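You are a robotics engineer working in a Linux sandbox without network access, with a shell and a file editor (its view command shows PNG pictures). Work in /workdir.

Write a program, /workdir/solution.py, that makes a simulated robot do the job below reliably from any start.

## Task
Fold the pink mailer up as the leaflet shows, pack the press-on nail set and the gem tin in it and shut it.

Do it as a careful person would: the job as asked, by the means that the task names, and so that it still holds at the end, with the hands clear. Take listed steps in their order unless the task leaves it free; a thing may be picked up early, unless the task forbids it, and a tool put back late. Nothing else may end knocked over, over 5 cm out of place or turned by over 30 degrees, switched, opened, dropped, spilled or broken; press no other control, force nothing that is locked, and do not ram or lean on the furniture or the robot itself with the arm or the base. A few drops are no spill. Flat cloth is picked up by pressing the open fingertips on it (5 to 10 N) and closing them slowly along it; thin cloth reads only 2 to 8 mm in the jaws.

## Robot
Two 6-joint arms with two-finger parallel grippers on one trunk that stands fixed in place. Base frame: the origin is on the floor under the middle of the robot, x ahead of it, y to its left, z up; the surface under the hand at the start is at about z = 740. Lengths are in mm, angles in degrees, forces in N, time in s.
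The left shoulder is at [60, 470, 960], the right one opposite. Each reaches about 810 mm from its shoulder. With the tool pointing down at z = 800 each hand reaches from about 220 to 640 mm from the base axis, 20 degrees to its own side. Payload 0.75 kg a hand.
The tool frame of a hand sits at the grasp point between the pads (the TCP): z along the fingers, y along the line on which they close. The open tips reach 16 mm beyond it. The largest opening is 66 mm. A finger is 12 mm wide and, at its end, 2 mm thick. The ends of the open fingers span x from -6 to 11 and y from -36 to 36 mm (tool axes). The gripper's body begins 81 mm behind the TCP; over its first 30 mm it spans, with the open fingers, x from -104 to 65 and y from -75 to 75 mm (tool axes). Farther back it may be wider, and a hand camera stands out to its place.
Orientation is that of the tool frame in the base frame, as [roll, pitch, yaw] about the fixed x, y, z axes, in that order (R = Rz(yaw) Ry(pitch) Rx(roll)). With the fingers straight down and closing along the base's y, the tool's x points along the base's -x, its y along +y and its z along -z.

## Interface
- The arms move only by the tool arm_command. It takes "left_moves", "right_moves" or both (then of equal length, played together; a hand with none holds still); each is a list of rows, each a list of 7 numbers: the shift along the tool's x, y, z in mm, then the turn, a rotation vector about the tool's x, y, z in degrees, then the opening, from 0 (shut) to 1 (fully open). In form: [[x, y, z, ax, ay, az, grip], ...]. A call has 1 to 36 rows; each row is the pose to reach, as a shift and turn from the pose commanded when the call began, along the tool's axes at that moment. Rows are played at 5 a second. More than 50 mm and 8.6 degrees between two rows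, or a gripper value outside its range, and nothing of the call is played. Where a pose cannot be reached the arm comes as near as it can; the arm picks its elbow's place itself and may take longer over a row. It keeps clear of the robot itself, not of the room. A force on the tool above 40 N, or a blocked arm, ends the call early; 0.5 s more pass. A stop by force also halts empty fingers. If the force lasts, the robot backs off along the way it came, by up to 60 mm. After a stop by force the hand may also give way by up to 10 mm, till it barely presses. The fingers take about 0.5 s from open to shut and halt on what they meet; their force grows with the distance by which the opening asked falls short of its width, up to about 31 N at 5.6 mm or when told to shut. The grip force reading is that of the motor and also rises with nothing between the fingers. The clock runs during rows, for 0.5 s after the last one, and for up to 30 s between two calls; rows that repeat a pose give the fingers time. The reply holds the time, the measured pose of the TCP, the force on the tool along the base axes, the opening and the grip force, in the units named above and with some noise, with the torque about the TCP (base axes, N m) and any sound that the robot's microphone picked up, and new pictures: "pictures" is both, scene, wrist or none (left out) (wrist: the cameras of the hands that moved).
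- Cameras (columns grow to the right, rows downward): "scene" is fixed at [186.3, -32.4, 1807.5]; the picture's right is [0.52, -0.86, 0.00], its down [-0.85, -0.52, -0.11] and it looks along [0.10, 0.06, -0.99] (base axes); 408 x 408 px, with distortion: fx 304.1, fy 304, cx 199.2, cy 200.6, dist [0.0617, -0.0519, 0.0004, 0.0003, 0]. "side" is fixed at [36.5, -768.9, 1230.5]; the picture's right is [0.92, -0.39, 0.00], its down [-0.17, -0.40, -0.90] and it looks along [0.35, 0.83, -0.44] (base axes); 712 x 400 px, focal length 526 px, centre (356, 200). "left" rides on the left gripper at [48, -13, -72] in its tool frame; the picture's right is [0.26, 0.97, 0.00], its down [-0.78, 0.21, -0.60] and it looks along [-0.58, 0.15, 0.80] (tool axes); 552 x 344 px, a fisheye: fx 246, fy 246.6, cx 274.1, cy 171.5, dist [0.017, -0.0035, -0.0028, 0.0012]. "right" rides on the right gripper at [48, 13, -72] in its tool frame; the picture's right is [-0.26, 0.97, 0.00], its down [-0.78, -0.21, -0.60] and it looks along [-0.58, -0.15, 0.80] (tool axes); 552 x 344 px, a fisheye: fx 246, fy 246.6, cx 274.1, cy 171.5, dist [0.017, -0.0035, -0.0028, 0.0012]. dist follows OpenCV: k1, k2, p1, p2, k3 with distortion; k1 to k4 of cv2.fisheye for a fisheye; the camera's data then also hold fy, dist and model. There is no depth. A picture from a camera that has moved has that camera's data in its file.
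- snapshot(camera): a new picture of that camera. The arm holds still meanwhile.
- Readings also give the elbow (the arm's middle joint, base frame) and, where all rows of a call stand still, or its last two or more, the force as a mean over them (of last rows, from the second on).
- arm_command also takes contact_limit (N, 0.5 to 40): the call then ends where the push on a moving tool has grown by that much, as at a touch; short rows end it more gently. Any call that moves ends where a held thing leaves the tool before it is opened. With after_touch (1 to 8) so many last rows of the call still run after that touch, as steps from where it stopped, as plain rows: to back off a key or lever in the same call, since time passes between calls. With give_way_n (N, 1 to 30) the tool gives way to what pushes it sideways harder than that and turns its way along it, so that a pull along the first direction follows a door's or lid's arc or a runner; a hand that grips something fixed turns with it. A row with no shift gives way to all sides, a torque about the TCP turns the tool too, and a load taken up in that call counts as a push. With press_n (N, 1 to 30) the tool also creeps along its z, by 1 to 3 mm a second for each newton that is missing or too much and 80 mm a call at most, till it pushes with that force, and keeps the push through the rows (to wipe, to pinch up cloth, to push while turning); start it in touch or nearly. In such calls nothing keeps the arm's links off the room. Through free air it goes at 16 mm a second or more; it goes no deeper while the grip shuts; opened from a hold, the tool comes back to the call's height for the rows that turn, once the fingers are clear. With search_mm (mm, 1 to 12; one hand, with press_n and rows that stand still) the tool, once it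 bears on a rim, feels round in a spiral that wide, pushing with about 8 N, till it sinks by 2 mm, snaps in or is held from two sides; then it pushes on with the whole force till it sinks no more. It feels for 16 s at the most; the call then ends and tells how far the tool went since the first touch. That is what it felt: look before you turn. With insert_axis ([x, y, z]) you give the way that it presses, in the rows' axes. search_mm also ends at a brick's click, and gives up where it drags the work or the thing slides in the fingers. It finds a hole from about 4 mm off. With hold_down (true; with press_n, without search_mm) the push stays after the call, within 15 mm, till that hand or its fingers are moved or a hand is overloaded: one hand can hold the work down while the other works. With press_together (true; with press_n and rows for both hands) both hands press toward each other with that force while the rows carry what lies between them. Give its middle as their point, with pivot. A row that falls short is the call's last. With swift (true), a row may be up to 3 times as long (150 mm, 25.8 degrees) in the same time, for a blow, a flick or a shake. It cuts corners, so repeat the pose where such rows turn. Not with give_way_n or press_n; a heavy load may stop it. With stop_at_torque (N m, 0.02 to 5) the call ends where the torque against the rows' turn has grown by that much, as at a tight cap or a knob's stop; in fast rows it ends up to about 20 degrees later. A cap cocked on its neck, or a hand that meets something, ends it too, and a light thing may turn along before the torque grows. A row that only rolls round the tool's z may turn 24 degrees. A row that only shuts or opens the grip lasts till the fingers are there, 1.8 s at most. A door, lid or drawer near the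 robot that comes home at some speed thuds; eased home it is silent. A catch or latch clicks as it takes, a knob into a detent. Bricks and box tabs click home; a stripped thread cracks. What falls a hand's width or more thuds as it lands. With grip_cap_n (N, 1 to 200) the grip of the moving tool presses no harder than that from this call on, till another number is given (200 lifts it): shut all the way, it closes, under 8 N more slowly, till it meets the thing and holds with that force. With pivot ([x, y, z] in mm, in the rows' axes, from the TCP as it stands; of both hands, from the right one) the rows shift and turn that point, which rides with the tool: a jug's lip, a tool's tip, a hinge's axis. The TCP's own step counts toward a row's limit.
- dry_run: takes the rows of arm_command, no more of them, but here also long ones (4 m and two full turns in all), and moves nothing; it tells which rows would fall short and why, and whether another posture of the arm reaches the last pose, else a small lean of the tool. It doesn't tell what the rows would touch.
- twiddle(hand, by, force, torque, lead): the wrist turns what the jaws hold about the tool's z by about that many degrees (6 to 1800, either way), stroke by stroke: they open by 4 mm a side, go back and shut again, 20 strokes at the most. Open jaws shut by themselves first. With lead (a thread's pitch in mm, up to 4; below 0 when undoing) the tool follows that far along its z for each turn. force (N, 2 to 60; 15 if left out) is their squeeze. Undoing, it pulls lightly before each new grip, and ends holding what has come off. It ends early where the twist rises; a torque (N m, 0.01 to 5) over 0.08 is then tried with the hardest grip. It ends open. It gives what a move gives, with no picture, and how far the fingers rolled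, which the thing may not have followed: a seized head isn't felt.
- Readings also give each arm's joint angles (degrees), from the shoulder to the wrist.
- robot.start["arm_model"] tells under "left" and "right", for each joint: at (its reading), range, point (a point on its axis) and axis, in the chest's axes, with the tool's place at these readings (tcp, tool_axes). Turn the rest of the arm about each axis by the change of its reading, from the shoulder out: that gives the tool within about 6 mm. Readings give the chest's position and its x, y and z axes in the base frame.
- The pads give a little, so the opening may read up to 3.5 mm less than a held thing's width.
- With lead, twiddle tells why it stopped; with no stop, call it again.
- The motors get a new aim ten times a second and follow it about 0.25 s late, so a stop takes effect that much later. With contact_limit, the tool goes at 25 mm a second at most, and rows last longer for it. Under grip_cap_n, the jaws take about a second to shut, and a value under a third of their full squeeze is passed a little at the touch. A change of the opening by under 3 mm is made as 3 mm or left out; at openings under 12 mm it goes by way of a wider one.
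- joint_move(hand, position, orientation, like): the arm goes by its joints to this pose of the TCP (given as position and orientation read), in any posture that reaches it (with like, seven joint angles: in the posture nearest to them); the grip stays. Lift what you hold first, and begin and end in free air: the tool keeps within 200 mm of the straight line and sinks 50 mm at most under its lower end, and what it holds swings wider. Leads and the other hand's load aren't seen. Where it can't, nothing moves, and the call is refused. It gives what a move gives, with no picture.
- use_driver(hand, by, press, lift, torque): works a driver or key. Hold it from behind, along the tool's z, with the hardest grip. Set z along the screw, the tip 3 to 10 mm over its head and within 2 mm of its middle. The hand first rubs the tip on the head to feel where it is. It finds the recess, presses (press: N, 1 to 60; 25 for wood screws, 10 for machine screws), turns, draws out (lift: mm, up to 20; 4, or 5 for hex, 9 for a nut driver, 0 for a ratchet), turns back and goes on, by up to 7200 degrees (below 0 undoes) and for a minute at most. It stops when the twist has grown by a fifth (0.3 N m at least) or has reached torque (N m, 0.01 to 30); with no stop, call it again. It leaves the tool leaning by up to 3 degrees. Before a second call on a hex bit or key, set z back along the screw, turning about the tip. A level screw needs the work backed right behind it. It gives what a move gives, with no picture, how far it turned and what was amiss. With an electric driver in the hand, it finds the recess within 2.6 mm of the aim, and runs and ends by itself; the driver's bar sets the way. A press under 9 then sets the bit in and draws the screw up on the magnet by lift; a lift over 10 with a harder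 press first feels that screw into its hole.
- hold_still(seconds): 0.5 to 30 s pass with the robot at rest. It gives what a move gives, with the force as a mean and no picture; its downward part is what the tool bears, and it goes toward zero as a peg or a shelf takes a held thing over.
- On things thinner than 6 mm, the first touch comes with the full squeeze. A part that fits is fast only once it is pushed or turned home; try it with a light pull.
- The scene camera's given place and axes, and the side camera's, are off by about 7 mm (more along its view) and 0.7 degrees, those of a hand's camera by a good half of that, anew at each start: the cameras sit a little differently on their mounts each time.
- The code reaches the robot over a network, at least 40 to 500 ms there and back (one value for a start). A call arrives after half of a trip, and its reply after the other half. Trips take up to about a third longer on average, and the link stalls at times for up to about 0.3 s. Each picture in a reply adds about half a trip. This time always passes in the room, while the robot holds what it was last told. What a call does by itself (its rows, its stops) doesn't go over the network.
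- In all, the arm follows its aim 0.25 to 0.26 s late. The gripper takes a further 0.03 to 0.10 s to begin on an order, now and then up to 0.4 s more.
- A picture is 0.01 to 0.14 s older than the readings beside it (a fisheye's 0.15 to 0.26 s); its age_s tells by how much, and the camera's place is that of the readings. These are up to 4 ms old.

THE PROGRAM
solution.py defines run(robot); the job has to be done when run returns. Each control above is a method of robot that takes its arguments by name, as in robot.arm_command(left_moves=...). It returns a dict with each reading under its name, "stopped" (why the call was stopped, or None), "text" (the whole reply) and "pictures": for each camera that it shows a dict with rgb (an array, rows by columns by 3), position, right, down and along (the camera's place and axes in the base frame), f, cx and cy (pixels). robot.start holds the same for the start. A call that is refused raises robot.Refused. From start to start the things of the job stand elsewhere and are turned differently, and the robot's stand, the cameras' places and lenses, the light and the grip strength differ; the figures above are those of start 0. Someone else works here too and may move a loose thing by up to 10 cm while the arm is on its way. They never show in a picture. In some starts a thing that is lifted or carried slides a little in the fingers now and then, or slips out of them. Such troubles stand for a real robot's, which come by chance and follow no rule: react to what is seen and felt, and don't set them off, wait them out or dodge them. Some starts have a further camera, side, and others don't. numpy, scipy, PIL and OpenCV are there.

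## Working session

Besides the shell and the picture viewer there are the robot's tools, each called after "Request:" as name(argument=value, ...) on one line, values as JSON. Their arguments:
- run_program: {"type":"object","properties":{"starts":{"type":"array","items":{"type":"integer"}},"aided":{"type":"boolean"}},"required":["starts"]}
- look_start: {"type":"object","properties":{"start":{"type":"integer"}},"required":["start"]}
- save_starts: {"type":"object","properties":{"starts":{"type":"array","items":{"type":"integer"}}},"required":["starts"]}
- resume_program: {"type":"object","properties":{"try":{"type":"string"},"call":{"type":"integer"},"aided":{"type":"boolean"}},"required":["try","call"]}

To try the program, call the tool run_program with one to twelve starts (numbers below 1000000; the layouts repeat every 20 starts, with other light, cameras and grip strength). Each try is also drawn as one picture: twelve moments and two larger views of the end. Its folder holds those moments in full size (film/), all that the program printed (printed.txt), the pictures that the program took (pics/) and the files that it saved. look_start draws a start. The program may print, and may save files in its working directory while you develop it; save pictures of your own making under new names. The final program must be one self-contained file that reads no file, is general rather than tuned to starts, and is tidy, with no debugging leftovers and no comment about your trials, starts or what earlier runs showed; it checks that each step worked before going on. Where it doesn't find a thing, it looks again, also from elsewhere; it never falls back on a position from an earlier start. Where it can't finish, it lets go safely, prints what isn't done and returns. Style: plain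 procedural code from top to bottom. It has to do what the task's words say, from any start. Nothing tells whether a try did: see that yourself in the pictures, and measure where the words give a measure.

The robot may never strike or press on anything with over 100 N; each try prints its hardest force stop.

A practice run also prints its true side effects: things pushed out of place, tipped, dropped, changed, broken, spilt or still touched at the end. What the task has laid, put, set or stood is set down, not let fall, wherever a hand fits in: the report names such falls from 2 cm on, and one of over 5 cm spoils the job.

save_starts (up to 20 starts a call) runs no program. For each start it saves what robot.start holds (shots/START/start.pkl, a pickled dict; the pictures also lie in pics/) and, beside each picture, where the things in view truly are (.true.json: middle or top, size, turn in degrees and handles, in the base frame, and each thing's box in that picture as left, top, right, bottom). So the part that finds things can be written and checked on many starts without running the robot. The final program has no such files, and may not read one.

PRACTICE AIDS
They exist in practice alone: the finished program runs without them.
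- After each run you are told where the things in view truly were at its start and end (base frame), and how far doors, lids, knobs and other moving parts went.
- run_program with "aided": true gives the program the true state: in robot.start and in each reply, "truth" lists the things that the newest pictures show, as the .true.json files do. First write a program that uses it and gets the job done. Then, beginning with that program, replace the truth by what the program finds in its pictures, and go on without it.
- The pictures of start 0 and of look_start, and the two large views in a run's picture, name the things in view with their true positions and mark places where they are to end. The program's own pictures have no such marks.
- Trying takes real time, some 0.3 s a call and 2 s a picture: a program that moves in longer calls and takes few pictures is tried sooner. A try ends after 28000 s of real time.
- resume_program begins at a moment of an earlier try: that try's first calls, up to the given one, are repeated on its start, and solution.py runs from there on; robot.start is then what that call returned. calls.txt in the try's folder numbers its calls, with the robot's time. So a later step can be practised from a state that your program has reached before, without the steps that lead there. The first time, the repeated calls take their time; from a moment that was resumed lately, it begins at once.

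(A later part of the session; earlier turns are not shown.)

View /workdir/v/a.png

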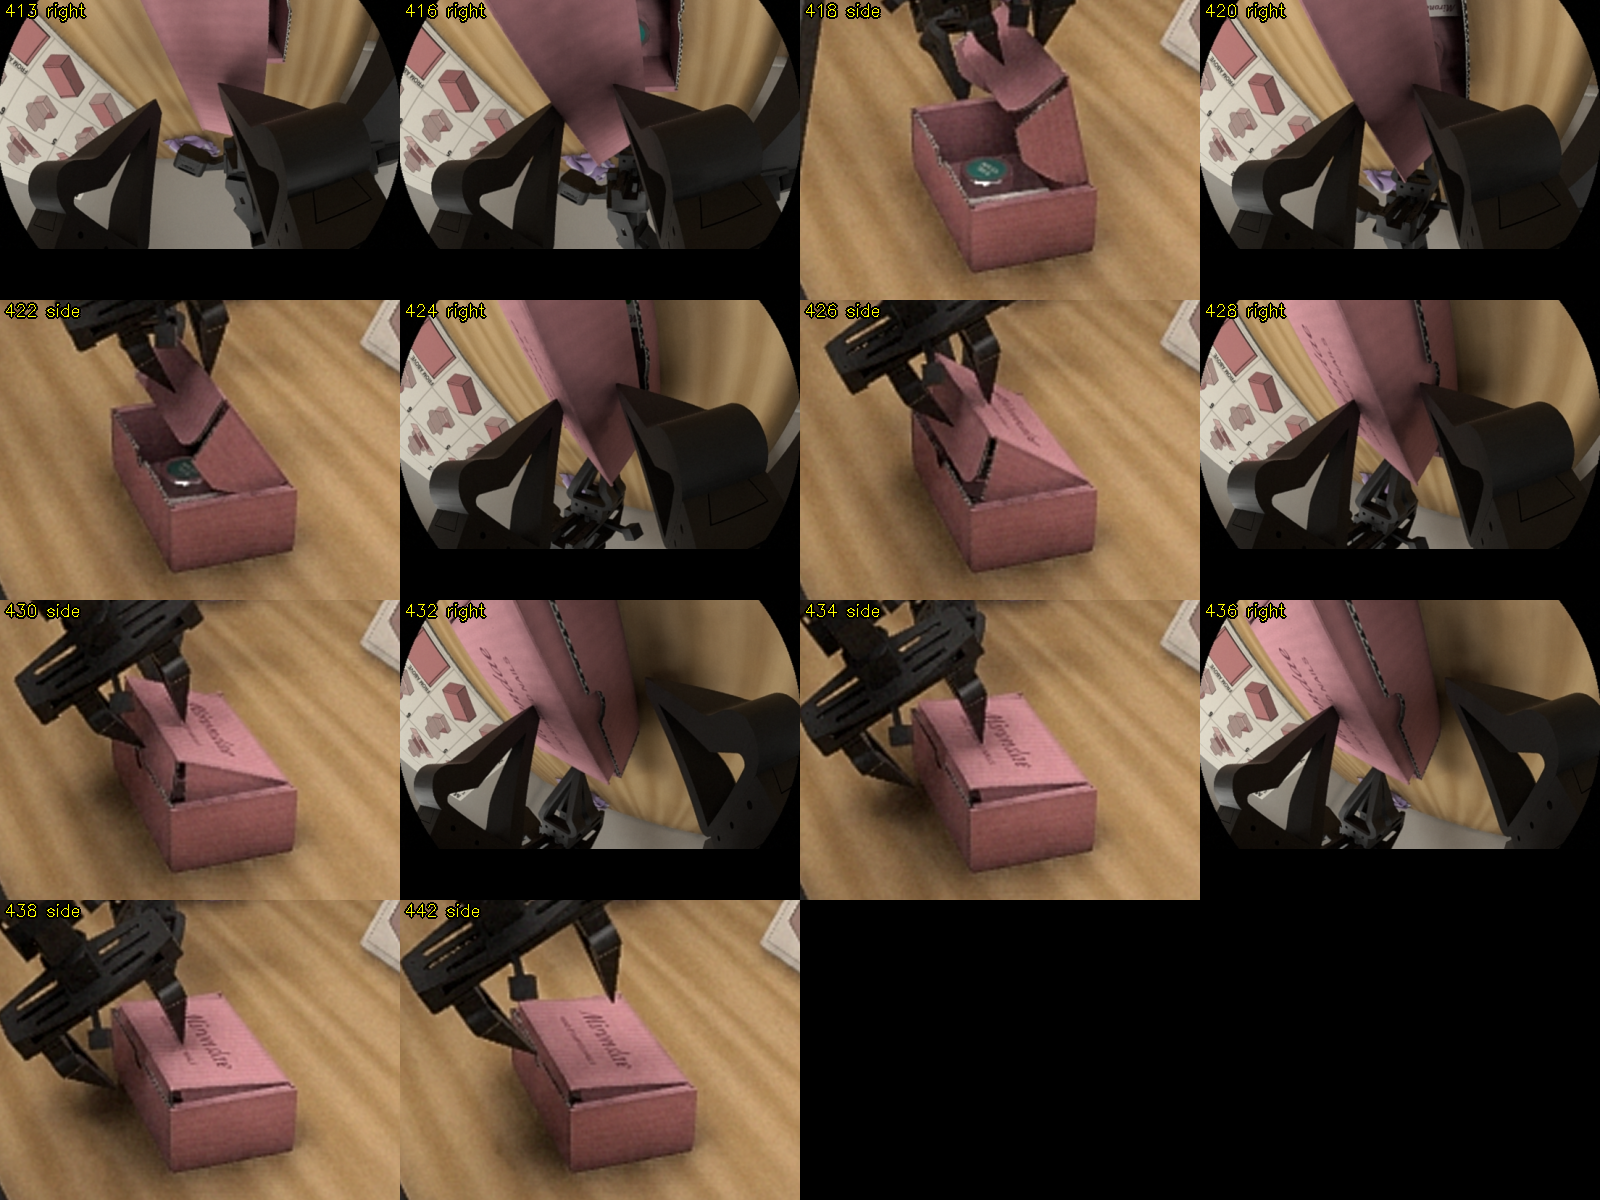

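```bash
cd /workdir && ls && cat lib0.py mail.py lib2.py lib3.py lib4.py
```

```text
cal0.py
e1.py
e10.py
e11.py
e12.py
e13.py
e14.py
e15.py
e16.py
e17.py
e18.py
e19.py
e2.py
e20.py
e21.py
e22.py
e23.py
e24.py
e25.py
e26.py
e27.py
e28.py
e29.py
e3.py
e30.py
e31.py
e32.py
e33.py
e34.py
e35.py
e36.py
e37.py
e38.py
e39.py
e4.py
e40.py
e5.py
e6.py
e7.py
fit0.py
fit3.pkl
g.py
geom.py
jt.py
kin.py
lib0.py
lib1.py
lib2.py
lib3.py
lib4.py
lib5.py
lib6.py
mail.py
mk
outl.npz
outl.py
p1.py
p2.py
p3.py
p4.py
pics
runs
shots
solution.py
start0
stiff.py
tail.py
tools.py
v
vw.py
import numpy as np, cv2, pickle, time, os
from scipy.spatial.transform import Rotation as Rot
np.set_printoptions(precision=1, suppress=True, linewidth=200)
S = {}
HANDS = ('left', 'right')
SG = {'right': 1, 'left': -1}
KP = np.array([85, 265, 227, 78, 60, 15.])
FRIC = np.array([0.3, 0.6, 0.45, 0.25, 0.25, 0.3])
SAG = np.array([0, -0.25, 0.15, 0, 0, 0])
def log(*a):
    with open('log.txt', 'a') as f: print(*a, file=f)
def rpy(o): return Rot.from_euler('xyz', o, degrees=True).as_matrix()
def rv(v): return Rot.from_rotvec(np.asarray(v, float), degrees=True).as_matrix()
def torv(R): return Rot.from_matrix(R).as_rotvec(degrees=True)
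def V(*a): return np.array(a, float)
def unit(v): return np.asarray(v, float) / np.linalg.norm(v)
def cs(a): return np.cos(np.radians(a)), np.sin(np.radians(a))
def Ry(a): c, s = cs(a); return np.array([[c, 0, s], [0, 1, 0], [-s, 0, c]])
def Rz(a): c, s = cs(a); return np.array([[c, -s, 0], [s, c, 0], [0, 0, 1]])
def Rx(a): c, s = cs(a); return np.array([[1, 0, 0], [0, c, -s], [0, s, c]])
DOWN = Ry(180)
def tilted(az, tilt, spin=0):
    c, s = cs(az)
    return rv(tilt * V(s, -c, 0)) @ Rz(spin) @ DOWN
def chain(h, q):
    s = SG[h]; sh = V(60, -470 * s, 960.2)
    A = Rz(s * q[0]); B = A @ Ry(q[1]); el = sh + B @ [59.55, 0, 300]; C = B @ Ry(q[2]); w = el + C @ [0, 0, 300]; D = C @ Rz(s * q[3]); R = D @ Ry(q[4]) @ Rz(s * q[5])
    return w + R @ [0, 0, 199.75], R, np.array([sh, sh, el, w, w, w]), np.array([[0, 0, s], A[:, 1], A[:, 1], s * C[:, 2], D[:, 1], s * R[:, 2]])
def fk(h, q): return chain(h, q)[:2]
def ik(h, p, R):
    s = SG[h]; w = p - R @ [0, 0, 199.75] - [60, -470 * s, 960.2]
    a = np.degrees(np.arctan2(w[1], w[0])); L1 = np.hypot(59.55, 300); off = np.arctan2(59.55, 300)
    e = np.arccos(np.clip((w @ w - L1 * L1 - 300 ** 2) / (600 * L1), -1, 1)); q3 = np.degrees(e + off)
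    q1 = np.degrees(np.arctan2(np.hypot(w[0], w[1]), w[2]) - np.arctan2(300 * np.sin(e), L1 + 300 * np.cos(e)) - off)
    M = (Rz(a) @ Ry(q1 + q3)).T @ R
    return np.r_[s * a, q1, q3, np.degrees([s * np.arctan2(M[1, 2], M[0, 2]), np.arccos(np.clip(M[2, 2], -1, 1)), s * np.arctan2(M[2, 1], -M[2, 0])])]
CAL={'right':(V(-0.03,0,0,1.78,-3.27,1.72),V(.34,.74,-.78),V(-5.8,-5.5,4.8)),'left':(V(-0.2,-0.3,-0.31,1.33,0.57,-0.34),V(-.43,.22,.02),V(-.3,.5,1))}
C0=V(350,0,740)
def true_of(h,q):
    dq,br,bt=CAL[h]; p,R=fk(h,q+dq); B=rv(br); return B@(p-C0)+C0+bt,B@R
def joints_for(h,p,R):
    dq,br,bt=CAL[h]; B=rv(br); return ik(h,B.T@(p-C0-bt)+C0,B.T@R)-dq
def pose(h, r=None):
    r = r or S['r']
    return np.array(r[h + '_position'], float), rpy(r[h + '_orientation'])
def init(robot, state=None):
    S['robot'] = robot; S['r'] = robot.start; S['n'] = 0; S['T'] = {}
    S['cmd'] = {h: pose(h) for h in HANDS}
    S['aim'] = {}
    for h in HANDS:
        p, R = true_of(h, ik(h, *pose(h))); S['aim'][h] = dict(p=p + R @ V(4, 0, 18), R=R, g=min(1, robot.start[h + '_opening'] / 66), f=0, F=np.zeros(3))
    S['lag'] = {h: np.zeros(6) for h in HANDS}; S['q'] = {h: ik(h, *pose(h)) for h in HANDS}
    if state:
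        import glob
        d = pickle.load(open(glob.glob('/workdir/runs/%03d_*/log.pkl' % state[0])[0], 'rb'))
        S.update([e[1] for e in d if e[1]['n'] == state[1]][-1])
    S['log'] = []; note(robot.start); keep('start', robot.start)
def keep(tag, r):
    import copy
    S['log'].append((tag, copy.deepcopy({k: v for k, v in S.items() if k not in ('log', 'robot', 'r')}), {**{k: v for k, v in S['r'].items() if k != 'pictures'}, **r}))
def note(r):
    for t in r.get('truth', []) or []: S['T'][t['name']] = t
def call(name, **kw):
    r = getattr(S['robot'], name)(**kw); S['n'] += 1
    if 'left_position' in r: S['r'] = r
    note(r); keep(name, r)
    return r
def setM(x,y,a): S['M']=(Rz(a),V(x,y,740))
def W(p, R, g, f=0, F=(0, 0, 0), n=None):
    """tip of finger f (-1, 0, 1) at p in the mailer frame, pushing with F"""
    MR, Mt = S['M']; R = MR @ R
    return dict(p=MR @ V(*p) + Mt - R @ V(0, f * g * 33, 0), R=R, g=g, f=f, F=MR @ V(*F), n=n)
def steps(h, wps, step, astep):
    a = S['aim'][h]; out = []
    for b in wps:
        v = torv(a['R'].T @ b['R'])
        k = b['n'] or max(1, int(np.ceil(max(np.linalg.norm(b['p'] - a['p']) / step, np.linalg.norm(v) / astep, np.linalg.norm(b['F'] - a['F']) / 3))))
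        for u in np.arange(1, k + 1) / k:
            out.append(dict(b, R=a['R'] @ rv(v * u), **{key: a[key] + (b[key] - a[key]) * u for key in ('p', 'F', 'g')}))
        a = b
    return out
def command(h, a):
    q = joints_for(h, a['p'] - a['R'] @ V(4, 0, 18), a['R'])
    if (q[4] < 12 or q[2] < 30 or abs(q[5]) > 170 or abs(q[3]) > 170 or q[1] > 68) and S.get('warned') != S['n']: S['warned'] = S['n']; log('WARN', S['n'], h, q)
    S['lag'][h] = np.clip(S['lag'][h] + (q - S['q'][h]) / 0.4 * (not a.get('stuck')), -1, 1); S['q'][h] = q; S['aim'][h] = a
    p, R, pts, ax = chain(h, q); at = p + R @ V(4, a['f'] * a['g'] * 33, 18)
    tau = np.sum(ax * np.cross((at - pts) / 1000, a['F']), 1)
    return fk(h, q + S['lag'][h] * FRIC + SAG + np.degrees(tau / KP))
def between(a, b):
    turn = {h: torv(a[h][1].T @ b[h][1]) for h in HANDS}
    k = int(max(max(np.linalg.norm(b[h][0] - a[h][0]) / 49, np.linalg.norm(turn[h]) / 8.4) for h in HANDS)) + 1
    return [{h: (a[h][0] + (b[h][0] - a[h][0]) * u, a[h][1] @ rv(turn[h] * u), b[h][2]) for h in HANDS} for u in np.arange(1, k + 1) / k]
def go(left=None, right=None, step=30, astep=6, pictures='none', **kw):
    seq = {h: steps(h, w or [dict(S['aim'][h], n=1)], step, astep) for h, w in (('left', left), ('right', right))}
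    path = [{h: (*command(h, s[min(i, len(s) - 1)]), s[min(i, len(s) - 1)]['g']) for h, s in seq.items()} for i in range(max(len(s) for s in seq.values()))]
    while path:
        rows = []; which = []
        for i, row in enumerate(path):
            new = between(rows[-1] if rows else S['cmd'], row); rows += new; which += [i] * len(new)
        args = {}; n = min(36, len(rows))
        for h in HANDS:
            p0, R0 = S['cmd'][h]; part = [row[h] for row in rows[:n]]
            if dict(left=left, right=right)[h] or np.linalg.norm(part[-1][0] - p0) > 0.2:
                args[h + '_moves'] = [[float(x) for x in np.r_[R0.T @ (p - p0), torv(R0.T @ R), np.clip(g, 0, 1)]] for p, R, g in part]; S['cmd'][h] = part[-1][:2]
        r = call('arm_command', pictures=pictures if n == len(rows) else 'none', **args, **kw)
        short = [l for l in r['text'].split('\n') if 'out of reach' in l]
        if r['stopped']: S['cmd'] = {h: pose(h) for h in HANDS}
        if r['stopped'] and 'left the tool' in r['stopped']:
            path = path[which[int(r['stopped'].split('row ')[1].split()[0]) - 1]:]; log('left tool', S['n'])
            continue
        if r['stopped'] or short:
            log('STOPPED', S['n'], (r['stopped'] or '')[:90], [l[:10] + l[58:] for l in short])
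            for h, w in (('left', left), ('right', right)):
                if w: S['cmd'][h] = pose(h); S['q'][h] = ik(h, *pose(h)); p, R = true_of(h, S['q'][h]); S['aim'][h] = dict(S['aim'][h], p=p + R @ V(4, 0, 18), R=R, F=np.zeros(3))
            break
        path = path[which[n]:] if n < len(rows) else []
    return r
def snap(c): return call('snapshot', camera=c)
def dump(): pickle.dump(S['log'], open('log.pkl', 'wb'))
def tip(h,f=None):
    f = S['aim'][h]['f'] if f is None else f
    MR,Mt=S['M']; p,R=true_of(h,ik(h,*pose(h))); return MR.T@(p+R@V(4,f*S['r'][h+'_opening']/2,18)-Mt)
def miss(h):
    p,R=true_of(h,ik(h,*pose(h))); return S['M'][0].T@(p+R@V(4,0,18)-S['aim'][h]['p'])
def angles():
    ks=['front wall','back wall','lid','tuck flap']+[a+' '+b for a in ('left','right') for b in ('outer wall','wall top','inner wall','front ear','back ear','lid wing')]
    return ' '.join('%s=%.0f'%(''.join(w[0] for w in k.split()),S['T']['pink mailer '+k]['now']) for k in ks if 'pink mailer '+k in S['T'] and abs(S['T']['pink mailer '+k]['now'])>1.5)
def fm(v): return '('+' '.join('%.0f'%x for x in v)+')'
def st(tag='',hands=HANDS):
    r=S['r']; m=S['T'].get('pink mailer',{})
    log(S['n'],tag,*[h[0].upper()+fm(tip(h))+'e'+fm(miss(h))+'F'+fm(S['M'][0].T@r[h+'_force']) for h in hands],'|',angles(),'|',fm(m.get('centre',[])),m.get('yaw'),m.get('tilt') or '',*[l for l in r['text'].split('\n') if 'sound' in l or 'hear' in l])
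def look(*cams):
    for c in cams or ('side','scene'): snap(c)
def sync():
    look('scene'); m=S['T']['pink mailer']; setM(m['centre'][0],m['centre'][1],m['yaw']+90)
# panels: parent, hinge point, hinge axis (positive = folding up), outline in the flat blank
def mirror(pts): return [(x, -y) for x, y in pts]
def both(pts): return pts + mirror(pts[::-1])
PANELS = {'floor': (None, None, None, both([(-51.5, 87), (51.5, 87)])),
          'front': ('floor', (-51.5, 0), (0, 1, 0), both([(-102, 3), (-111, 13), (-111, 84), (-51.5, 84)])),
          'back': ('floor', (51.5, 0), (0, -1, 0), both([(51.5, 84), (110.7, 84)])),
          'lid': ('back', (110.7, 0), (0, -1, 0), both([(110.7, 77), (210, 77)])),
          'tuck': ('lid', (210, 0), (0, -1, 0), both([(210, 72.5), (243, 72.5), (254, 69), (260.5, 60), (263, 50)]))}
for s in (1, -1):
    for name, parent, y, pts in (
            ('fear', 'front', 85, [(-55, 85), (-107.5, 85), (-107.5, 108), (-93, 133), (-55, 133)]),
            ('bear', 'back', 85, [(55, 85), (107.5, 85), (107.5, 108), (93, 133), (55, 133)]),
            ('outer', 'floor', 88.3, [(-52.5, 88.3), (52.5, 88.3), (52.5, 147.2), (-52.5, 147.2)]),
            ('top', ('outer', s), 147.2, [(-50, 147.2), (50, 147.2), (50, 154.1), (-50, 154.1)]),
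            ('inner', ('top', s), 154.1, [(-48.5, 154.1), (48.5, 154.1), (45.5, 212), (-45.5, 212)]),
            ('wing', 'lid', 77, [(112, 77), (113, 82), (123.5, 103), (133, 112.5), (151, 125.3), (160, 127.5), (184.5, 127.5), (201, 82), (202, 77)])):
        PANELS[name, s] = (parent, (0, s * y), (s, 0, 0), pts if s > 0 else mirror(pts))
def panel(name, A):
    """rotation and shift that take a panel from the flat blank to its place at the fold angles A"""
    parent, at, axis, _ = PANELS[name]
    if parent is None: return np.eye(3), np.zeros(3)
    R0, t0 = panel(parent, A); R = rv(A.get(name, 0) * V(*axis)); c = V(*at, 1.5)
    return R0 @ R, R0 @ (c - R @ c) + t0
def on(name, A, p):
    R, t = panel(name, A); return R @ V(*p) + t
def qof(h, a): return joints_for(h, a['p'] - a['R'] @ V(4, 0, 18), a['R'])
def shifted(w, d, **kw): return dict(w, p=w['p'] + S['M'][0] @ V(*d), F=np.zeros(3), n=None, **kw)
def backed(w, d, **kw): return dict(w, p=w['p'] - w['R'][:, 2] * d, F=np.zeros(3), n=None, **kw)
def pushing(w, F, n=None): return dict(w, F=S['M'][0] @ V(*F), n=n)
def swing(h, a, b):
    """from a to b with the joints turning evenly"""
    qa, qb = qof(h, a), qof(h, b); n = int(np.ceil(abs(qb - qa).max() / 12)) + 1; out = []
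    for u in np.arange(1, n + 1) / n:
        p, R = true_of(h, qa + (qb - qa) * u); p = p + R @ V(4, 0, 18); p[2] = max(p[2], min(a['p'][2], b['p'][2]))
        out.append(dict(b, p=p, R=R, g=a['g'] + (b['g'] - a['g']) * u, F=np.zeros(3), n=None))
    return out
def over(h, w, z=90):
    a = S['aim'][h]; a1 = shifted(a, (0, 0, max(0, 740 + z - a['p'][2]))); b1 = shifted(w, (0, 0, max(0, 740 + z - w['p'][2])))
    return [a1] + swing(h, a1, b1) + [w]
def hold(h, x, y, az, tilt=30, F=14, z=60, spin=0):
    w = W((x, y, 3), tilted(az, tilt, spin), 0)
    go(**{h: over(h, shifted(w, (0, 0, 15)), z)}, step=40, astep=8)
    go(**{h: [w, pushing(w, (0, 0, -F))]}, step=15)
def sync():
    look('scene'); m = S['T']['pink mailer']; setM(m['centre'][0], m['centre'][1], m['yaw'] + 90)
def fork(wall, s, a, t, az=0, u=36, w=10, g=0.1, flip=1, n0=0):
    ear = (wall[0] + 'ear', s); k = 1 if wall == 'back' else -1
    z = tilted(-90 * s + s * az, t)[:, 2]; d = panel(wall, {wall: a})[0].T @ -z
    A = {wall: a, ear: np.degrees(np.arctan2(d[2], s * d[1]))}; n = panel(ear, A)[0][:, 2] * -s * flip
    return W(on(ear, A, (k * (51.5 + u), s * (85 + w), 1.5 + n0)), np.c_[np.cross(n, z), n, z], g), A
def lift_edge(h, x, s, hinge, r, top, t=15, F=8, spin=0, tag=''):
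    R = tilted(-90 * s, t, spin); f = s if spin == 0 else -s
    def arc(a, r, F): c, sn = cs(a); return W((x, s * (hinge + r * c), 1 + r * sn), R, 1, f, F=(0, -s * F * c, -F * sn))
    go(**{h: over(h, W((x, s * (hinge + r + 12), 15), R, 1, f), 50)}, step=40, astep=8)
    go(**{h: [W((x, s * (hinge + r + 12), 1), R, 1, f, F=(0, 0, -3)), W((x, s * (hinge + r), 1), R, 1, f, F=(0, 0, -3)), W((x, s * (hinge + r), 1), R, 1, f, F=(0, -s * F, -1))]}, step=6)
    go(**{h: [arc(a, r, F) for a in range(5, top + 1, 5)]}, step=5); look(h); st(tag + ' lifted', [h])
    go(**{h: [arc(top, r, 0), arc(top - 10, r + 15, 0)]}, step=10); look(h); st(tag + ' left', [h])
def shove(wall, s, a, t, az, spin, u=42, L=14, gap=0):
    """shut fingers behind the wall, their flank on its side edge"""
    k = 1 if wall == 'back' else -1
    R = tilted(-s * (90 + az), t, -s * spin); Rw, tw = panel(wall, {wall: a}); d = Rw.T @ -R[:, 2]
    m = unit(V(0, 0, -1) + d * d[2]); p = V(k * (51.5 + u), s * 85, 0) - d * L + m * (4.5 + 0.4 * L + gap)
    if p[2] > -5 - gap: p[2] = -5 - gap
    return W(Rw @ p + tw, R, 0)
def drag(x,y):
    RL=tilted(-90,20,0); RR=tilted(90,20,0)
    go(left=[W((20,75,25),RL,0)],right=[W((20,-75,25),RR,0)])
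    go(left=[W((20,75,3),RL,0,F=(0,0,-4))],right=[W((20,-75,3),RR,0,F=(0,0,-4))],step=15)
    setM(x,y,0)
    go(left=[W((20,75,3),RL,0,F=(0,0,-4))],right=[W((20,-75,3),RR,0,F=(0,0,-4))],step=8)
    go(left=[W((20,75,40),RL,0)],right=[W((20,-75,40),RR,0)],step=15); sync(); st('dragged')
def lift(h, name, edge, R, f, top, F=8, A={}, z=50):
    """edge: point on the free edge of a flat flap"""
    _, at, axis, _ = PANELS[name]; out = np.cross((0, 0, 1), axis)
    def arc(a, r=0, F=0, dn=0):
        Rp, t = panel(name, {**A, name: a}); return W(Rp @ (V(*edge, 1) + out * r) + t, R, 1, f, F=-F * Rp @ out - V(0, 0, dn))
    go(**{h: over(h, shifted(arc(0, 12), (0, 0, 14)), z)}, step=40, astep=8)
    go(**{h: [arc(0, 12, 0, 3), arc(0, 0, 0, 3), arc(0, 0, F, 1)]}, step=6)
    go(**{h: [arc(a, 0, F) for a in range(5, top + 1, 5)]}, step=5); look(h); st(str(name) + ' lifted', [h])
    go(**{h: [arc(top), arc(top - 10, 15)]}, step=10); look(h); st(str(name) + ' left', [h])
def other(h): return 'left' if h == 'right' else 'right'
def lift(h, name, edge, R, f, top, F=9, A={}, z=50, dbg=0, up=0):
    """edge: point on the free edge of a flat flap"""
    _, at, axis, _ = PANELS[name]; out = np.cross(axis, (0, 0, 1)) * -1; o = other(h); H = S['aim'][o]
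< truncated lines 291-313 >
...51.5 + u), -85 - w, 1.5)), np.c_[np.cross(n, z), n, z], g, F=Rw[:, 2] * F * (a > 0))
def pry(wall, top):
    k = 1 if wall == 'back' else -1; R = fork(wall, 0)['R']
    go(right=[W((k * 91, -150, 18), R, 0.7, -1), W((k * 91, -142, 4), R, 0.7, -1), W((k * 91, -102, 4), R, 0.7, -1), dict(fork(wall, 0), n=4)], step=10); look('right', 'side'); st('fork', ['right'])
    last = 0
    for a in (25, top):
        go(right=[fork(wall, b) for b in np.linspace(last, a, 6)[1:]]); look('side', 'scene'); st('a%d %.1f %.1f' % (a, S['r']['right_opening'], S['r']['right_finger_force']), ['right']); last = a
    go(right=[calm(fork(wall, top, 0.4)), calm(fork(wall, top * 0.45, 0.5))]); look('side', 'scene'); st('open', ['right'])
def fork(wall, a, gap=None, F=1, deep=None):
    """outer finger behind the wall where the flap hangs on it, inner finger before the flap"""
    k, u, y = (1, 115, -77) if wall == 'back' else (-1, 42, -85)
    t = np.interp(a, [0, 50, 120, 160], [47, 50, 48, 42])
    gap = gap or np.interp(a, [0, 30, 110, 150], [9, 13, 13, 20])
    deep = np.interp(a, [0, 20, 60, 120], [-8, 3, 8, 10]) if deep is None else deep
    z = tilted(90, t)[:, 2]; Rw, tw = panel(wall, {wall: a})
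    n = panel(wall, {wall: min(a, 50 + a * 0.5)})[0][:, 2]; n = unit(n - z * (n @ z))
    p = Rw @ V(k * (51.5 + u), y, 0) + tw; d = z * deep
    if a > 90: d = d - Rw[:, 2] * (d @ Rw[:, 2])
    return W(p + d, np.c_[np.cross(n, z), n, z], gap / 66, -1, F=Rw[:, 2] * F * 160 / u * min(1, a / 10))
def sweep(wall, a, b, **kw): return [fork(wall, c, **kw) for c in np.linspace(a, b, int(abs(b - a) / 6) + 2)[1:]]
def enter(wall):
    x, y = (166, -77) if wall == 'back' else (-93, -85); R = fork(wall, 0)['R']
    go(right=over('right', W((x, y - 65, 18), R, 0.7, -1), 50), step=40, astep=8)
    go(right=[W((x, y - 57, 4), R, 0.7, -1), W((x, y - 17, 4), R, 0.7, -1), dict(fork(wall, 0), n=4)], step=10); look('right'); st('fork', ['right'])
def see(tag, *cams): look(*(cams or ('right', 'scene'))); st(tag, ['right'])
def lift(h, name, edge, R, f, top, F=9, A={}, z=50):
    _, at, axis, _ = PANELS[name]; out = np.cross(axis, (0, 0, 1)) * -1; o = other(h); H = S['aim'][o]
    def arc(a, r=0, F=0, dn=0):
        Rp, t = panel(name, {**A, name: a}); return W(Rp @ (V(*edge, 1) + out * r) + t, R, 1, f, F=-F * Rp @ out - V(0, 0, dn))
    def both(ws, step):
        ws = [dict(w, n=1) for w in steps(h, ws, step, 6)]
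        go(**{h: ws, o: [dict(H, F=H['F'] - 0.7 * w['F'] * V(1, 1, 0), n=1) for w in ws]})
    go(**{h: over(h, shifted(arc(0, 12), (0, 0, 14)), z)}, step=40, astep=8)
    go(**{h: [arc(0, 12, 0, 5), arc(0, 0, 0, 5)]}, step=6)
    both([arc(0, 0, F, 3)], 6)
    both([arc(a, 0, F) for a in [2, *range(5, top + 1, 5)]], 5); look(h, 'scene'); st(str(name) + ' lifted', [h])
    both([arc(top), arc(top - 10, 15)], 10); look(h, 'scene'); st(str(name) + ' left', [h])
def fork(wall, a, gap=None, F=None, deep=None):
    """outer finger behind the wall where the ear hangs on it, inner finger before the ear"""
    k, u, flip = (1, 36, -1) if wall == 'back' else (-1, 42, 1)
    t = np.interp(a, [0, 50, 120, 160], [46, 56, 56, 50] if k > 0 else [46, 50, 48, 45])
    gap = gap or np.interp(a, [0, 112, 125], [6.5, 6.5, 35])
    deep = np.interp(a, [0, 30, 70, 112, 125], [-8, -6, 3, 3, 10]) if deep is None else deep
    F = np.interp(a, [0, 10, 110, 130, 160], [0, 1.5, 2, 5, 7]) if F is None else F
    z = tilted(90, t)[:, 2]; Rw, tw = panel(wall, {wall: a})
    n = panel(wall, {wall: np.interp(a, [0, 10, 80, 112, 160], [0, 28, 98, 118, 105])})[0][:, 2]; n = unit(n - z * (n @ z))
    p = Rw @ V(k * (51.5 + u), -85, 0) + tw; d = z * deep
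    if a > 90: d = d - Rw[:, 2] * (d @ Rw[:, 2])
    y = n * flip
    return W(p + d, np.c_[np.cross(y, z), y, z], gap / 66, -flip, F=Rw[:, 2] * F)
def enter(wall):
    x = 87 if wall == 'back' else -93; w = fork(wall, 0); R, f = w['R'], w['f']
    go(right=over('right', W((x, -150, 18), R, 0.6, f), 100), step=40, astep=8)
    go(right=[W((x, -142, 4), R, 0.6, f), W((x, -102, 4), R, 0.6, f), dict(w, n=4)], step=10); look('right'); st('fork', ['right'])
def hold(h, x, y, az, tilt=30, F=14, z=60, spin=0, g=0):
    w = W((x, y, 3), tilted(az, tilt, spin), g)
    go(**{h: over(h, shifted(w, (0, 0, 15)), z)}, step=40, astep=8)
    go(**{h: [w, pushing(w, (0, 0, -F))]}, step=15)
def tk(a, y=-60, F=0.9, gap=0): return W(on('tuck', {'back': a}, (222, y, -10 - gap)), tilted(np.interp(a, [50, 160], [88, 105]), 62, 90), 0, F=panel('back', {'back': a})[0][:, 2] * F)
def tk(a, y=-60, F=0.9, gap=0): return W(on('tuck', {'back': a}, (222, y, np.interp(a, [50, 90, 130], [-14, -9, -4]) - gap)), tilted(np.interp(a, [50, 160], [88, 105]), 62, 90), 0, F=panel('back', {'back': a})[0][:, 2] * F)
def fork(wall, a, gap=None, F=None, deep=None):
    """outer finger behind the wall where the ear hangs on it, inner finger before the ear"""
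    k, u, flip = (1, 36, 1) if wall == 'back' else (-1, 42, 1)
    t = np.interp(a, [0, 50, 120, 160], [46, 57, 57, 50] if k > 0 else [46, 50, 48, 45])
    gap = gap or np.interp(a, [0, 112, 128], [7, 7, 35])
    deep = np.interp(a, [0, 30, 70, 112, 125], [-8, -4, 4, 4, 10]) if deep is None else deep
    F = np.interp(a, [0, 10, 110, 130, 160], [0, 2, 3, 5, 8]) if F is None else F
    z = tilted(90 + k * np.interp(a, [60, 90, 115, 130], [0, 8, 8, 0]), t)[:, 2]; Rw, tw = panel(wall, {wall: a})
    n = panel(wall, {wall: np.interp(a, [0, 10, 80, 112, 160], [0, 22, 90, 115, 105])})[0][:, 2]; n = unit(n - z * (n @ z))
    p = Rw @ V(k * (51.5 + u), -85, 0) + tw; d = z * deep
    if a > 90: d = d - Rw[:, 2] * (d @ Rw[:, 2])
    y = n * flip
    return W(p + d, np.c_[np.cross(y, z), y, z], gap / 66, -flip, F=Rw[:, 2] * F)
def hold(h, x, y, R, F=14, z=60, g=0):
    w = W((x, y, 4), R, g)
    go(**{h: over(h, shifted(w, (0, 0, 15)), z)}, step=40, astep=8)
    go(**{h: [w, pushing(w, (0, 0, -F))]}, step=15)
def fork(wall, a, gap=None, F=None, deep=None, az=0, n0=0):
    """outer finger behind the wall where the ear hangs on it, inner finger before the ear"""
    k, u = (1, 37) if wall == 'back' else (-1, 42)
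    t = np.interp(a, [0, 50, 120, 160], [46, 57, 57, 50] if k > 0 else [46, 50, 48, 45])
    gap = gap or np.interp(a, [0, 30, 112, 128], [10, 13, 13, 35])
    deep = np.interp(a, [0, 20, 60, 120], [-8, 2, 7, 10]) if deep is None else deep
    F = np.interp(a, [0, 10, 110, 130, 160], [0, 4.5, 4.5, 6, 9]) if F is None else F
    z = tilted(90 + k * az, t)[:, 2]; Rw, tw = panel(wall, {wall: a})
    n = panel(wall, {wall: min(a, 105)})[0][:, 2]; n = unit(n - z * (n @ z))
    p = Rw @ V(k * (51.5 + u), -85, -n0) + tw; d = z * deep
    if d @ Rw[:, 2] > 0: d = d - Rw[:, 2] * (d @ Rw[:, 2])
    return W(p + d, np.c_[np.cross(n, z), n, z], gap / 66, -1, F=Rw[:, 2] * F)
def flatten(wall, a):
    go(right=[fork(wall, a, az=6), dict(fork(wall, a, az=12, gap=4.5, deep=2), n=4), dict(fork(wall, a, az=12, gap=4.5, deep=2), n=3)]); see('flat %.1f %.1f' % (S['r']['right_opening'], S['r']['right_finger_force']), 'side', 'right')
    go(right=[dict(fork(wall, a, az=8, gap=14), n=2)])
def flatten(wall, a):
    go(right=[fork(wall, a, az=4, deep=-3), dict(fork(wall, a, az=10, gap=5.5, deep=-5), n=4), dict(fork(wall, a, az=10, gap=5.5, deep=-5), n=2)]); see('flat %.1f %.1f' % (S['r']['right_opening'], S['r']['right_finger_force']), 'side', 'right')
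    go(right=[dict(fork(wall, a, az=8, gap=14), n=2)])
def side(h): return -SG[h]
def lean(h, az, tilt, spin=0): return tilted(SG[h] * az, tilt, SG[h] * spin)
def ear(h, wall, a, e, gap=0, F=1.1, r=35):
    s = side(h); k = 1 if wall == 'back' else -1; name = (wall[0] + 'ear', s); A = {wall: a, name: e}
    az = np.interp(e, [0, 60, 150], [100, 85, 55] if k > 0 else [80, 90, 105])
    return W(on(name, A, (k * (51.5 + 22), s * (85 + r), -np.interp(e, [0, 60], [9, 5]) - gap)), lean(h, az, 45, 180), 0, F=panel(name, A)[0][:, 2] * F)
def ear(h, wall, a, e, gap=0, F=1.1, r=35):
    s = side(h); k = 1 if wall == 'back' else -1; name = (wall[0] + 'ear', s); A = {wall: a, name: e}
    R = lean(h, np.interp(e, [0, 60, 150], [100, 85, 62]), np.interp(e, [60, 150], [45, 38]), 180) if k > 0 else lean(h, np.interp(e, [0, 60, 150], [80, 90, 100]), 45, 90)
    return W(on(name, A, (k * (51.5 + 22), s * (85 + r), -np.interp(e, [0, 60], [9, 5]) - gap)), R, 0, F=panel(name, A)[0][:, 2] * F)
def ang(n): return S['T']['pink mailer ' + n]['now']
def see(tag, *cams, h='right'): look(*(cams or (h, 'scene'))); st(tag, [h])
def fold_ear(h, wall, top=152):
    a = ang(wall + ' wall')
    go(**{h: over(h, ear(h, wall, a, 0, 12, 0, 70), 90)}, step=40, astep=8)
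    go(**{h: [ear(h, wall, a, 0, 12, 0)]}, step=15); last = 0
    for e in (60, 110, top):
        go(**{h: [ear(h, wall, a, b) for b in np.linspace(last, e, 6)[1:]]}); see('%s ear %d' % (wall, e), h, 'scene', h=h); last = e
    go(**{h: [ear(h, wall, a, b, F=0) for b in range(top - 10, 60, -15)]}); go(**{h: [backed(S['aim'][h], 60)]}); see('left', h, 'scene', h=h)
def hemR(h, t, back=12): return Ry(-back) @ lean(h, 90, t, 180)
def sideA(h, a, b): s = side(h); return {('outer', s): a, ('top', s): min(b, 80 + (b - 80) * 0.1), ('inner', s): b - min(b, 80 + (b - 80) * 0.1)}
def flap(h, a, b, r, t, g, f, F=0, P=0, n=0, x=0):
    """a fingertip on the outside of the inner wall, r from its hinge"""
    s = side(h); A = sideA(h, a, b); Rp = panel(('inner', s), A)[0]
    return W(on(('inner', s), A, (x, s * (154.1 + r), n)), hemR(h, t), g, f * SG[h], F=Rp[:, 2] * F - Rp[:, 1] * s * P)
def against(h, ws, step=6, k=0.7):
    o = other(h); H = S['aim'][o]; ws = [dict(w, n=1) for w in steps(h, ws, step, 6)]
    return go(**{h: ws, o: [dict(H, F=H['F'] * V(0, 0, 1) - k * w['F'] * V(1, 1, 0), n=1) for w in ws]})
def hem(h, b, r=38):
    w = flap(h, 90, b, r, 0, 0, -1, n=-np.interp(b, [90, 150], [1, 0])); MR, Mt = S['M']; p = MR.T @ (w['p'] - Mt)
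    t = np.interp(b, [90, 130, 175], [18, 12, 0]); gap = (90 - side(h) * p[1]) / cs(t)[0]
    return W(p, hemR(h, t), gap / 66, -SG[h], F=(0, 0, -1))
def flap(h, a, b, r, t, g, f, F=0, P=0, n=0, x=0, back=12):
    """a fingertip on the outside of the inner wall, r from its hinge"""
    s = side(h); A = sideA(h, a, b); Rp = panel(('inner', s), A)[0]
    return W(on(('inner', s), A, (x, s * (154.1 + r), n)), hemR(h, t, back), g, f * SG[h], F=Rp[:, 2] * F - Rp[:, 1] * s * P)
def lift_side(h, x=20, P=5.5, top=42):
    def e(a, r=58, P=0, n=1): return flap(h, a, 0, r, 15, 1, 1, 0, P, n, x, 0)
    go(**{h: over(h, shifted(e(0, 66), (0, 0, 15)), 90)}, step=40, astep=8)
    go(**{h: [dict(e(0, 66), F=V(0, 0, -3))]}, step=5); st('down', [h]); z0 = tip(h)[2] - 0.5
    against(h, [e(0, 66, 0, z0), e(0, 58, 0, z0), dict(e(0, 58, P, z0), n=4), dict(e(0, 58, P, z0), n=2)] + [e(a, 57, P, z0) for a in (0.7, 1.5, 3, 6, *range(10, top + 1, 4))], 10); st('lifted', [h])
    against(h, [e(top, 57), e(top - 8, 75)], 10); see('left', h=h)
def lift_side(h, x=20, P=6.3, top=42):
    s = side(h)
    def e(z, out=0, P=0):
        c = np.sqrt(123 ** 2 - z * z); return W((x, s * (89 + out + c), z), lean(h, 90, 8, 180), 1, SG[h], F=V(0, -s * c, -z * 0.6) / 123 * P)
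    go(**{h: over(h, e(15, 7), 90)}, step=40, astep=8)
    go(**{h: [e(-1, 7)]}, step=4); z0 = tip(h)[2]
    against(h, [dict(e(z0 - 0.5, 0, P), n=5), dict(e(z0 + 4.5, 0, P), n=12), dict(e(22, 0, P), n=5)] + [e(z, 0, P) for z in range(30, 81, 10)], 7); see('lifted', h, h=h)
def ear(h, wall, a, e, gap=0, F=1.1, r=35, u=22):
    s = side(h); k = 1 if wall == 'back' else -1; name = (wall[0] + 'ear', s); A = {wall: a, name: e}
    R = lean(h, np.interp(e, [0, 60, 150], [100, 85, 66]), np.interp(e, [60, 150], [45, 42]), 180) if k > 0 else lean(h, np.interp(e, [0, 60, 150], [96, 98, 100]), 45, 90)
    return W(on(name, A, (k * (51.5 + u), s * (85 + r), -np.interp(e, [0, 60], [9, 5]) - gap)), R, 0, F=panel(name, A)[0][:, 2] * F)
def fold_ear(h, wall, top=146):
    a = ang(wall + ' wall')
    go(**{h: over(h, ear(h, wall, a, 0, 12, 0, 70, 26), 90)}, step=40, astep=8)
    go(**{h: [ear(h, wall, a, 0, 12, 0, u=26)]}, step=15); last = 0
    for e in (90, top):
        go(**{h: [ear(h, wall, a + 6 * min(b / 90, 1), b, u=np.interp(b, [80, top], [26, 15])) for b in np.linspace(last, e, 8)[1:]]}); see('%s ear %d' % (wall, e), 'scene', h=h); last = e
    go(**{h: [ear(h, wall, a + 6, b, F=0, u=np.interp(b, [80, top], [8, 15])) for b in range(top - 10, 60, -15)]}); go(**{h: [backed(S['aim'][h], 60)]}); see('left', 'scene', h=h)
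def roller(h, x, y, z, gap, F=0, t=50, L=25, spin=-90):
    R = lean(h, 90, t, spin); d = V(5 + 0.286 * L, 0, -L) if R[2, 0] < 0 else V(-5 - 0.49 * L, 0, -L)
    return W(V(x, side(h) * y, z) - R @ d, R, gap / 66, F=(0, 0, -F))
def roller(h, x, y, z, gap, F=0, t=58, L=20, spin=90):
    R = lean(h, np.interp(gap, [10, 50], [80, 90]), t, spin); d = V(5 + 0.286 * L, 0, -L) if R[2, 0] < 0 else V(-5 - 0.49 * L, 0, -L)
    return W(V(x, side(h) * y, z) - R @ d, R, gap / 66, F=(0, 0, -F))
def fwall(h, a, r=59.5, P=0, F=0, z=0, y=25):
    Rw, t = panel('front', {'front': a})
    return W(Rw @ V(-51.5 - r, side(h) * y, 1) + t + V(0, 0, z), Ry(-np.interp(a, [50, 140], [5, 12])) @ lean(h, 90, np.interp(a, [50, 100], [0, 10]), -90), np.interp(a, [110, 140], [1, 0.5]), -SG[h], F=Rw @ V(P, 0, F))
def bwall(h, a, r=0, P=0, F=0, z=0):
    Rw, t = panel('back', {'back': a}); n = V(0.94, 0.34 * side(h), 0); k = np.degrees(np.arctan(0.36 * max(0, cs(a)[0])))
    p = V(193, 104 * side(h), 1) + (n * r if r > 0 else V(r, 0, 0))
    return W(Rw @ p + t + V(0, 0, z), tilted(90 * SG[h], np.interp(a, [30, 90], [0, 15])) @ lean(h, 180 - k, 6, 90 - k), 1, -SG[h], F=Rw @ (V(0, 0, F) - P * n))
def fwall(h, a, r=59.5, P=0, F=0, z=0):
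    Rw, t = panel('front', {'front': a})
    return W(Rw @ V(-51.5 - r, side(h) * np.interp(a, [50, 110], [26, 45]), 1) + t + V(0, 0, z), Ry(-np.interp(a, [50, 140], [5, 10])) @ lean(h, 90, np.interp(a, [40, 110], [0, 22]), -90), np.interp(a, [110, 140], [1, 0.6]), -SG[h], F=Rw @ V(P, -side(h) * 0.15 * P, F))
def bwall(h, a, r=0, P=0, F=0, z=0):
    Rw, t = panel('back', {'back': a}); n = V(0.94, 0.34 * side(h), 0); k = np.degrees(np.arctan(0.36 * max(0, cs(a)[0])))
    p = V(193, 104 * side(h), 1) + (n * r if r > 0 else V(r, 0, 0))
    return W(Rw @ p + t + V(0, 0, z), Rx(SG[h] * np.interp(a, [30, 90], [0, 18])) @ lean(h, 180 - k, 6, 90 - k), 1, -SG[h], F=Rw @ (V(0, 0, F) - P * n))
def drag(x, y, a=0):
    def at(z, F=0): return {h: [W((20, 75 * side(h), z), lean(h, 90, 20), 0, F=(0, 0, -F))] for h in HANDS}
    go(**at(25)); go(**at(3, 4), step=15); setM(x, y, a); go(**at(3, 4), step=8); go(**at(40), step=15); sync(); st('dragged')
def pick_edge(h, e, P, z=60):
    """e(a, out, P, dz): the fingertip at the edge"""
    go(**{h: over(h, e(0, 7, 0, 14), z)}, step=40, astep=8)
    go(**{h: [e(0, 7, 0, -2)]}, step=4); z0 = tip(h)[2] - 1
    against(h, [dict(e(0, 0, P, z0 - 0.5), n=6), dict(e(0, 0, P, z0 + 4.5), n=12)]); return z0
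```

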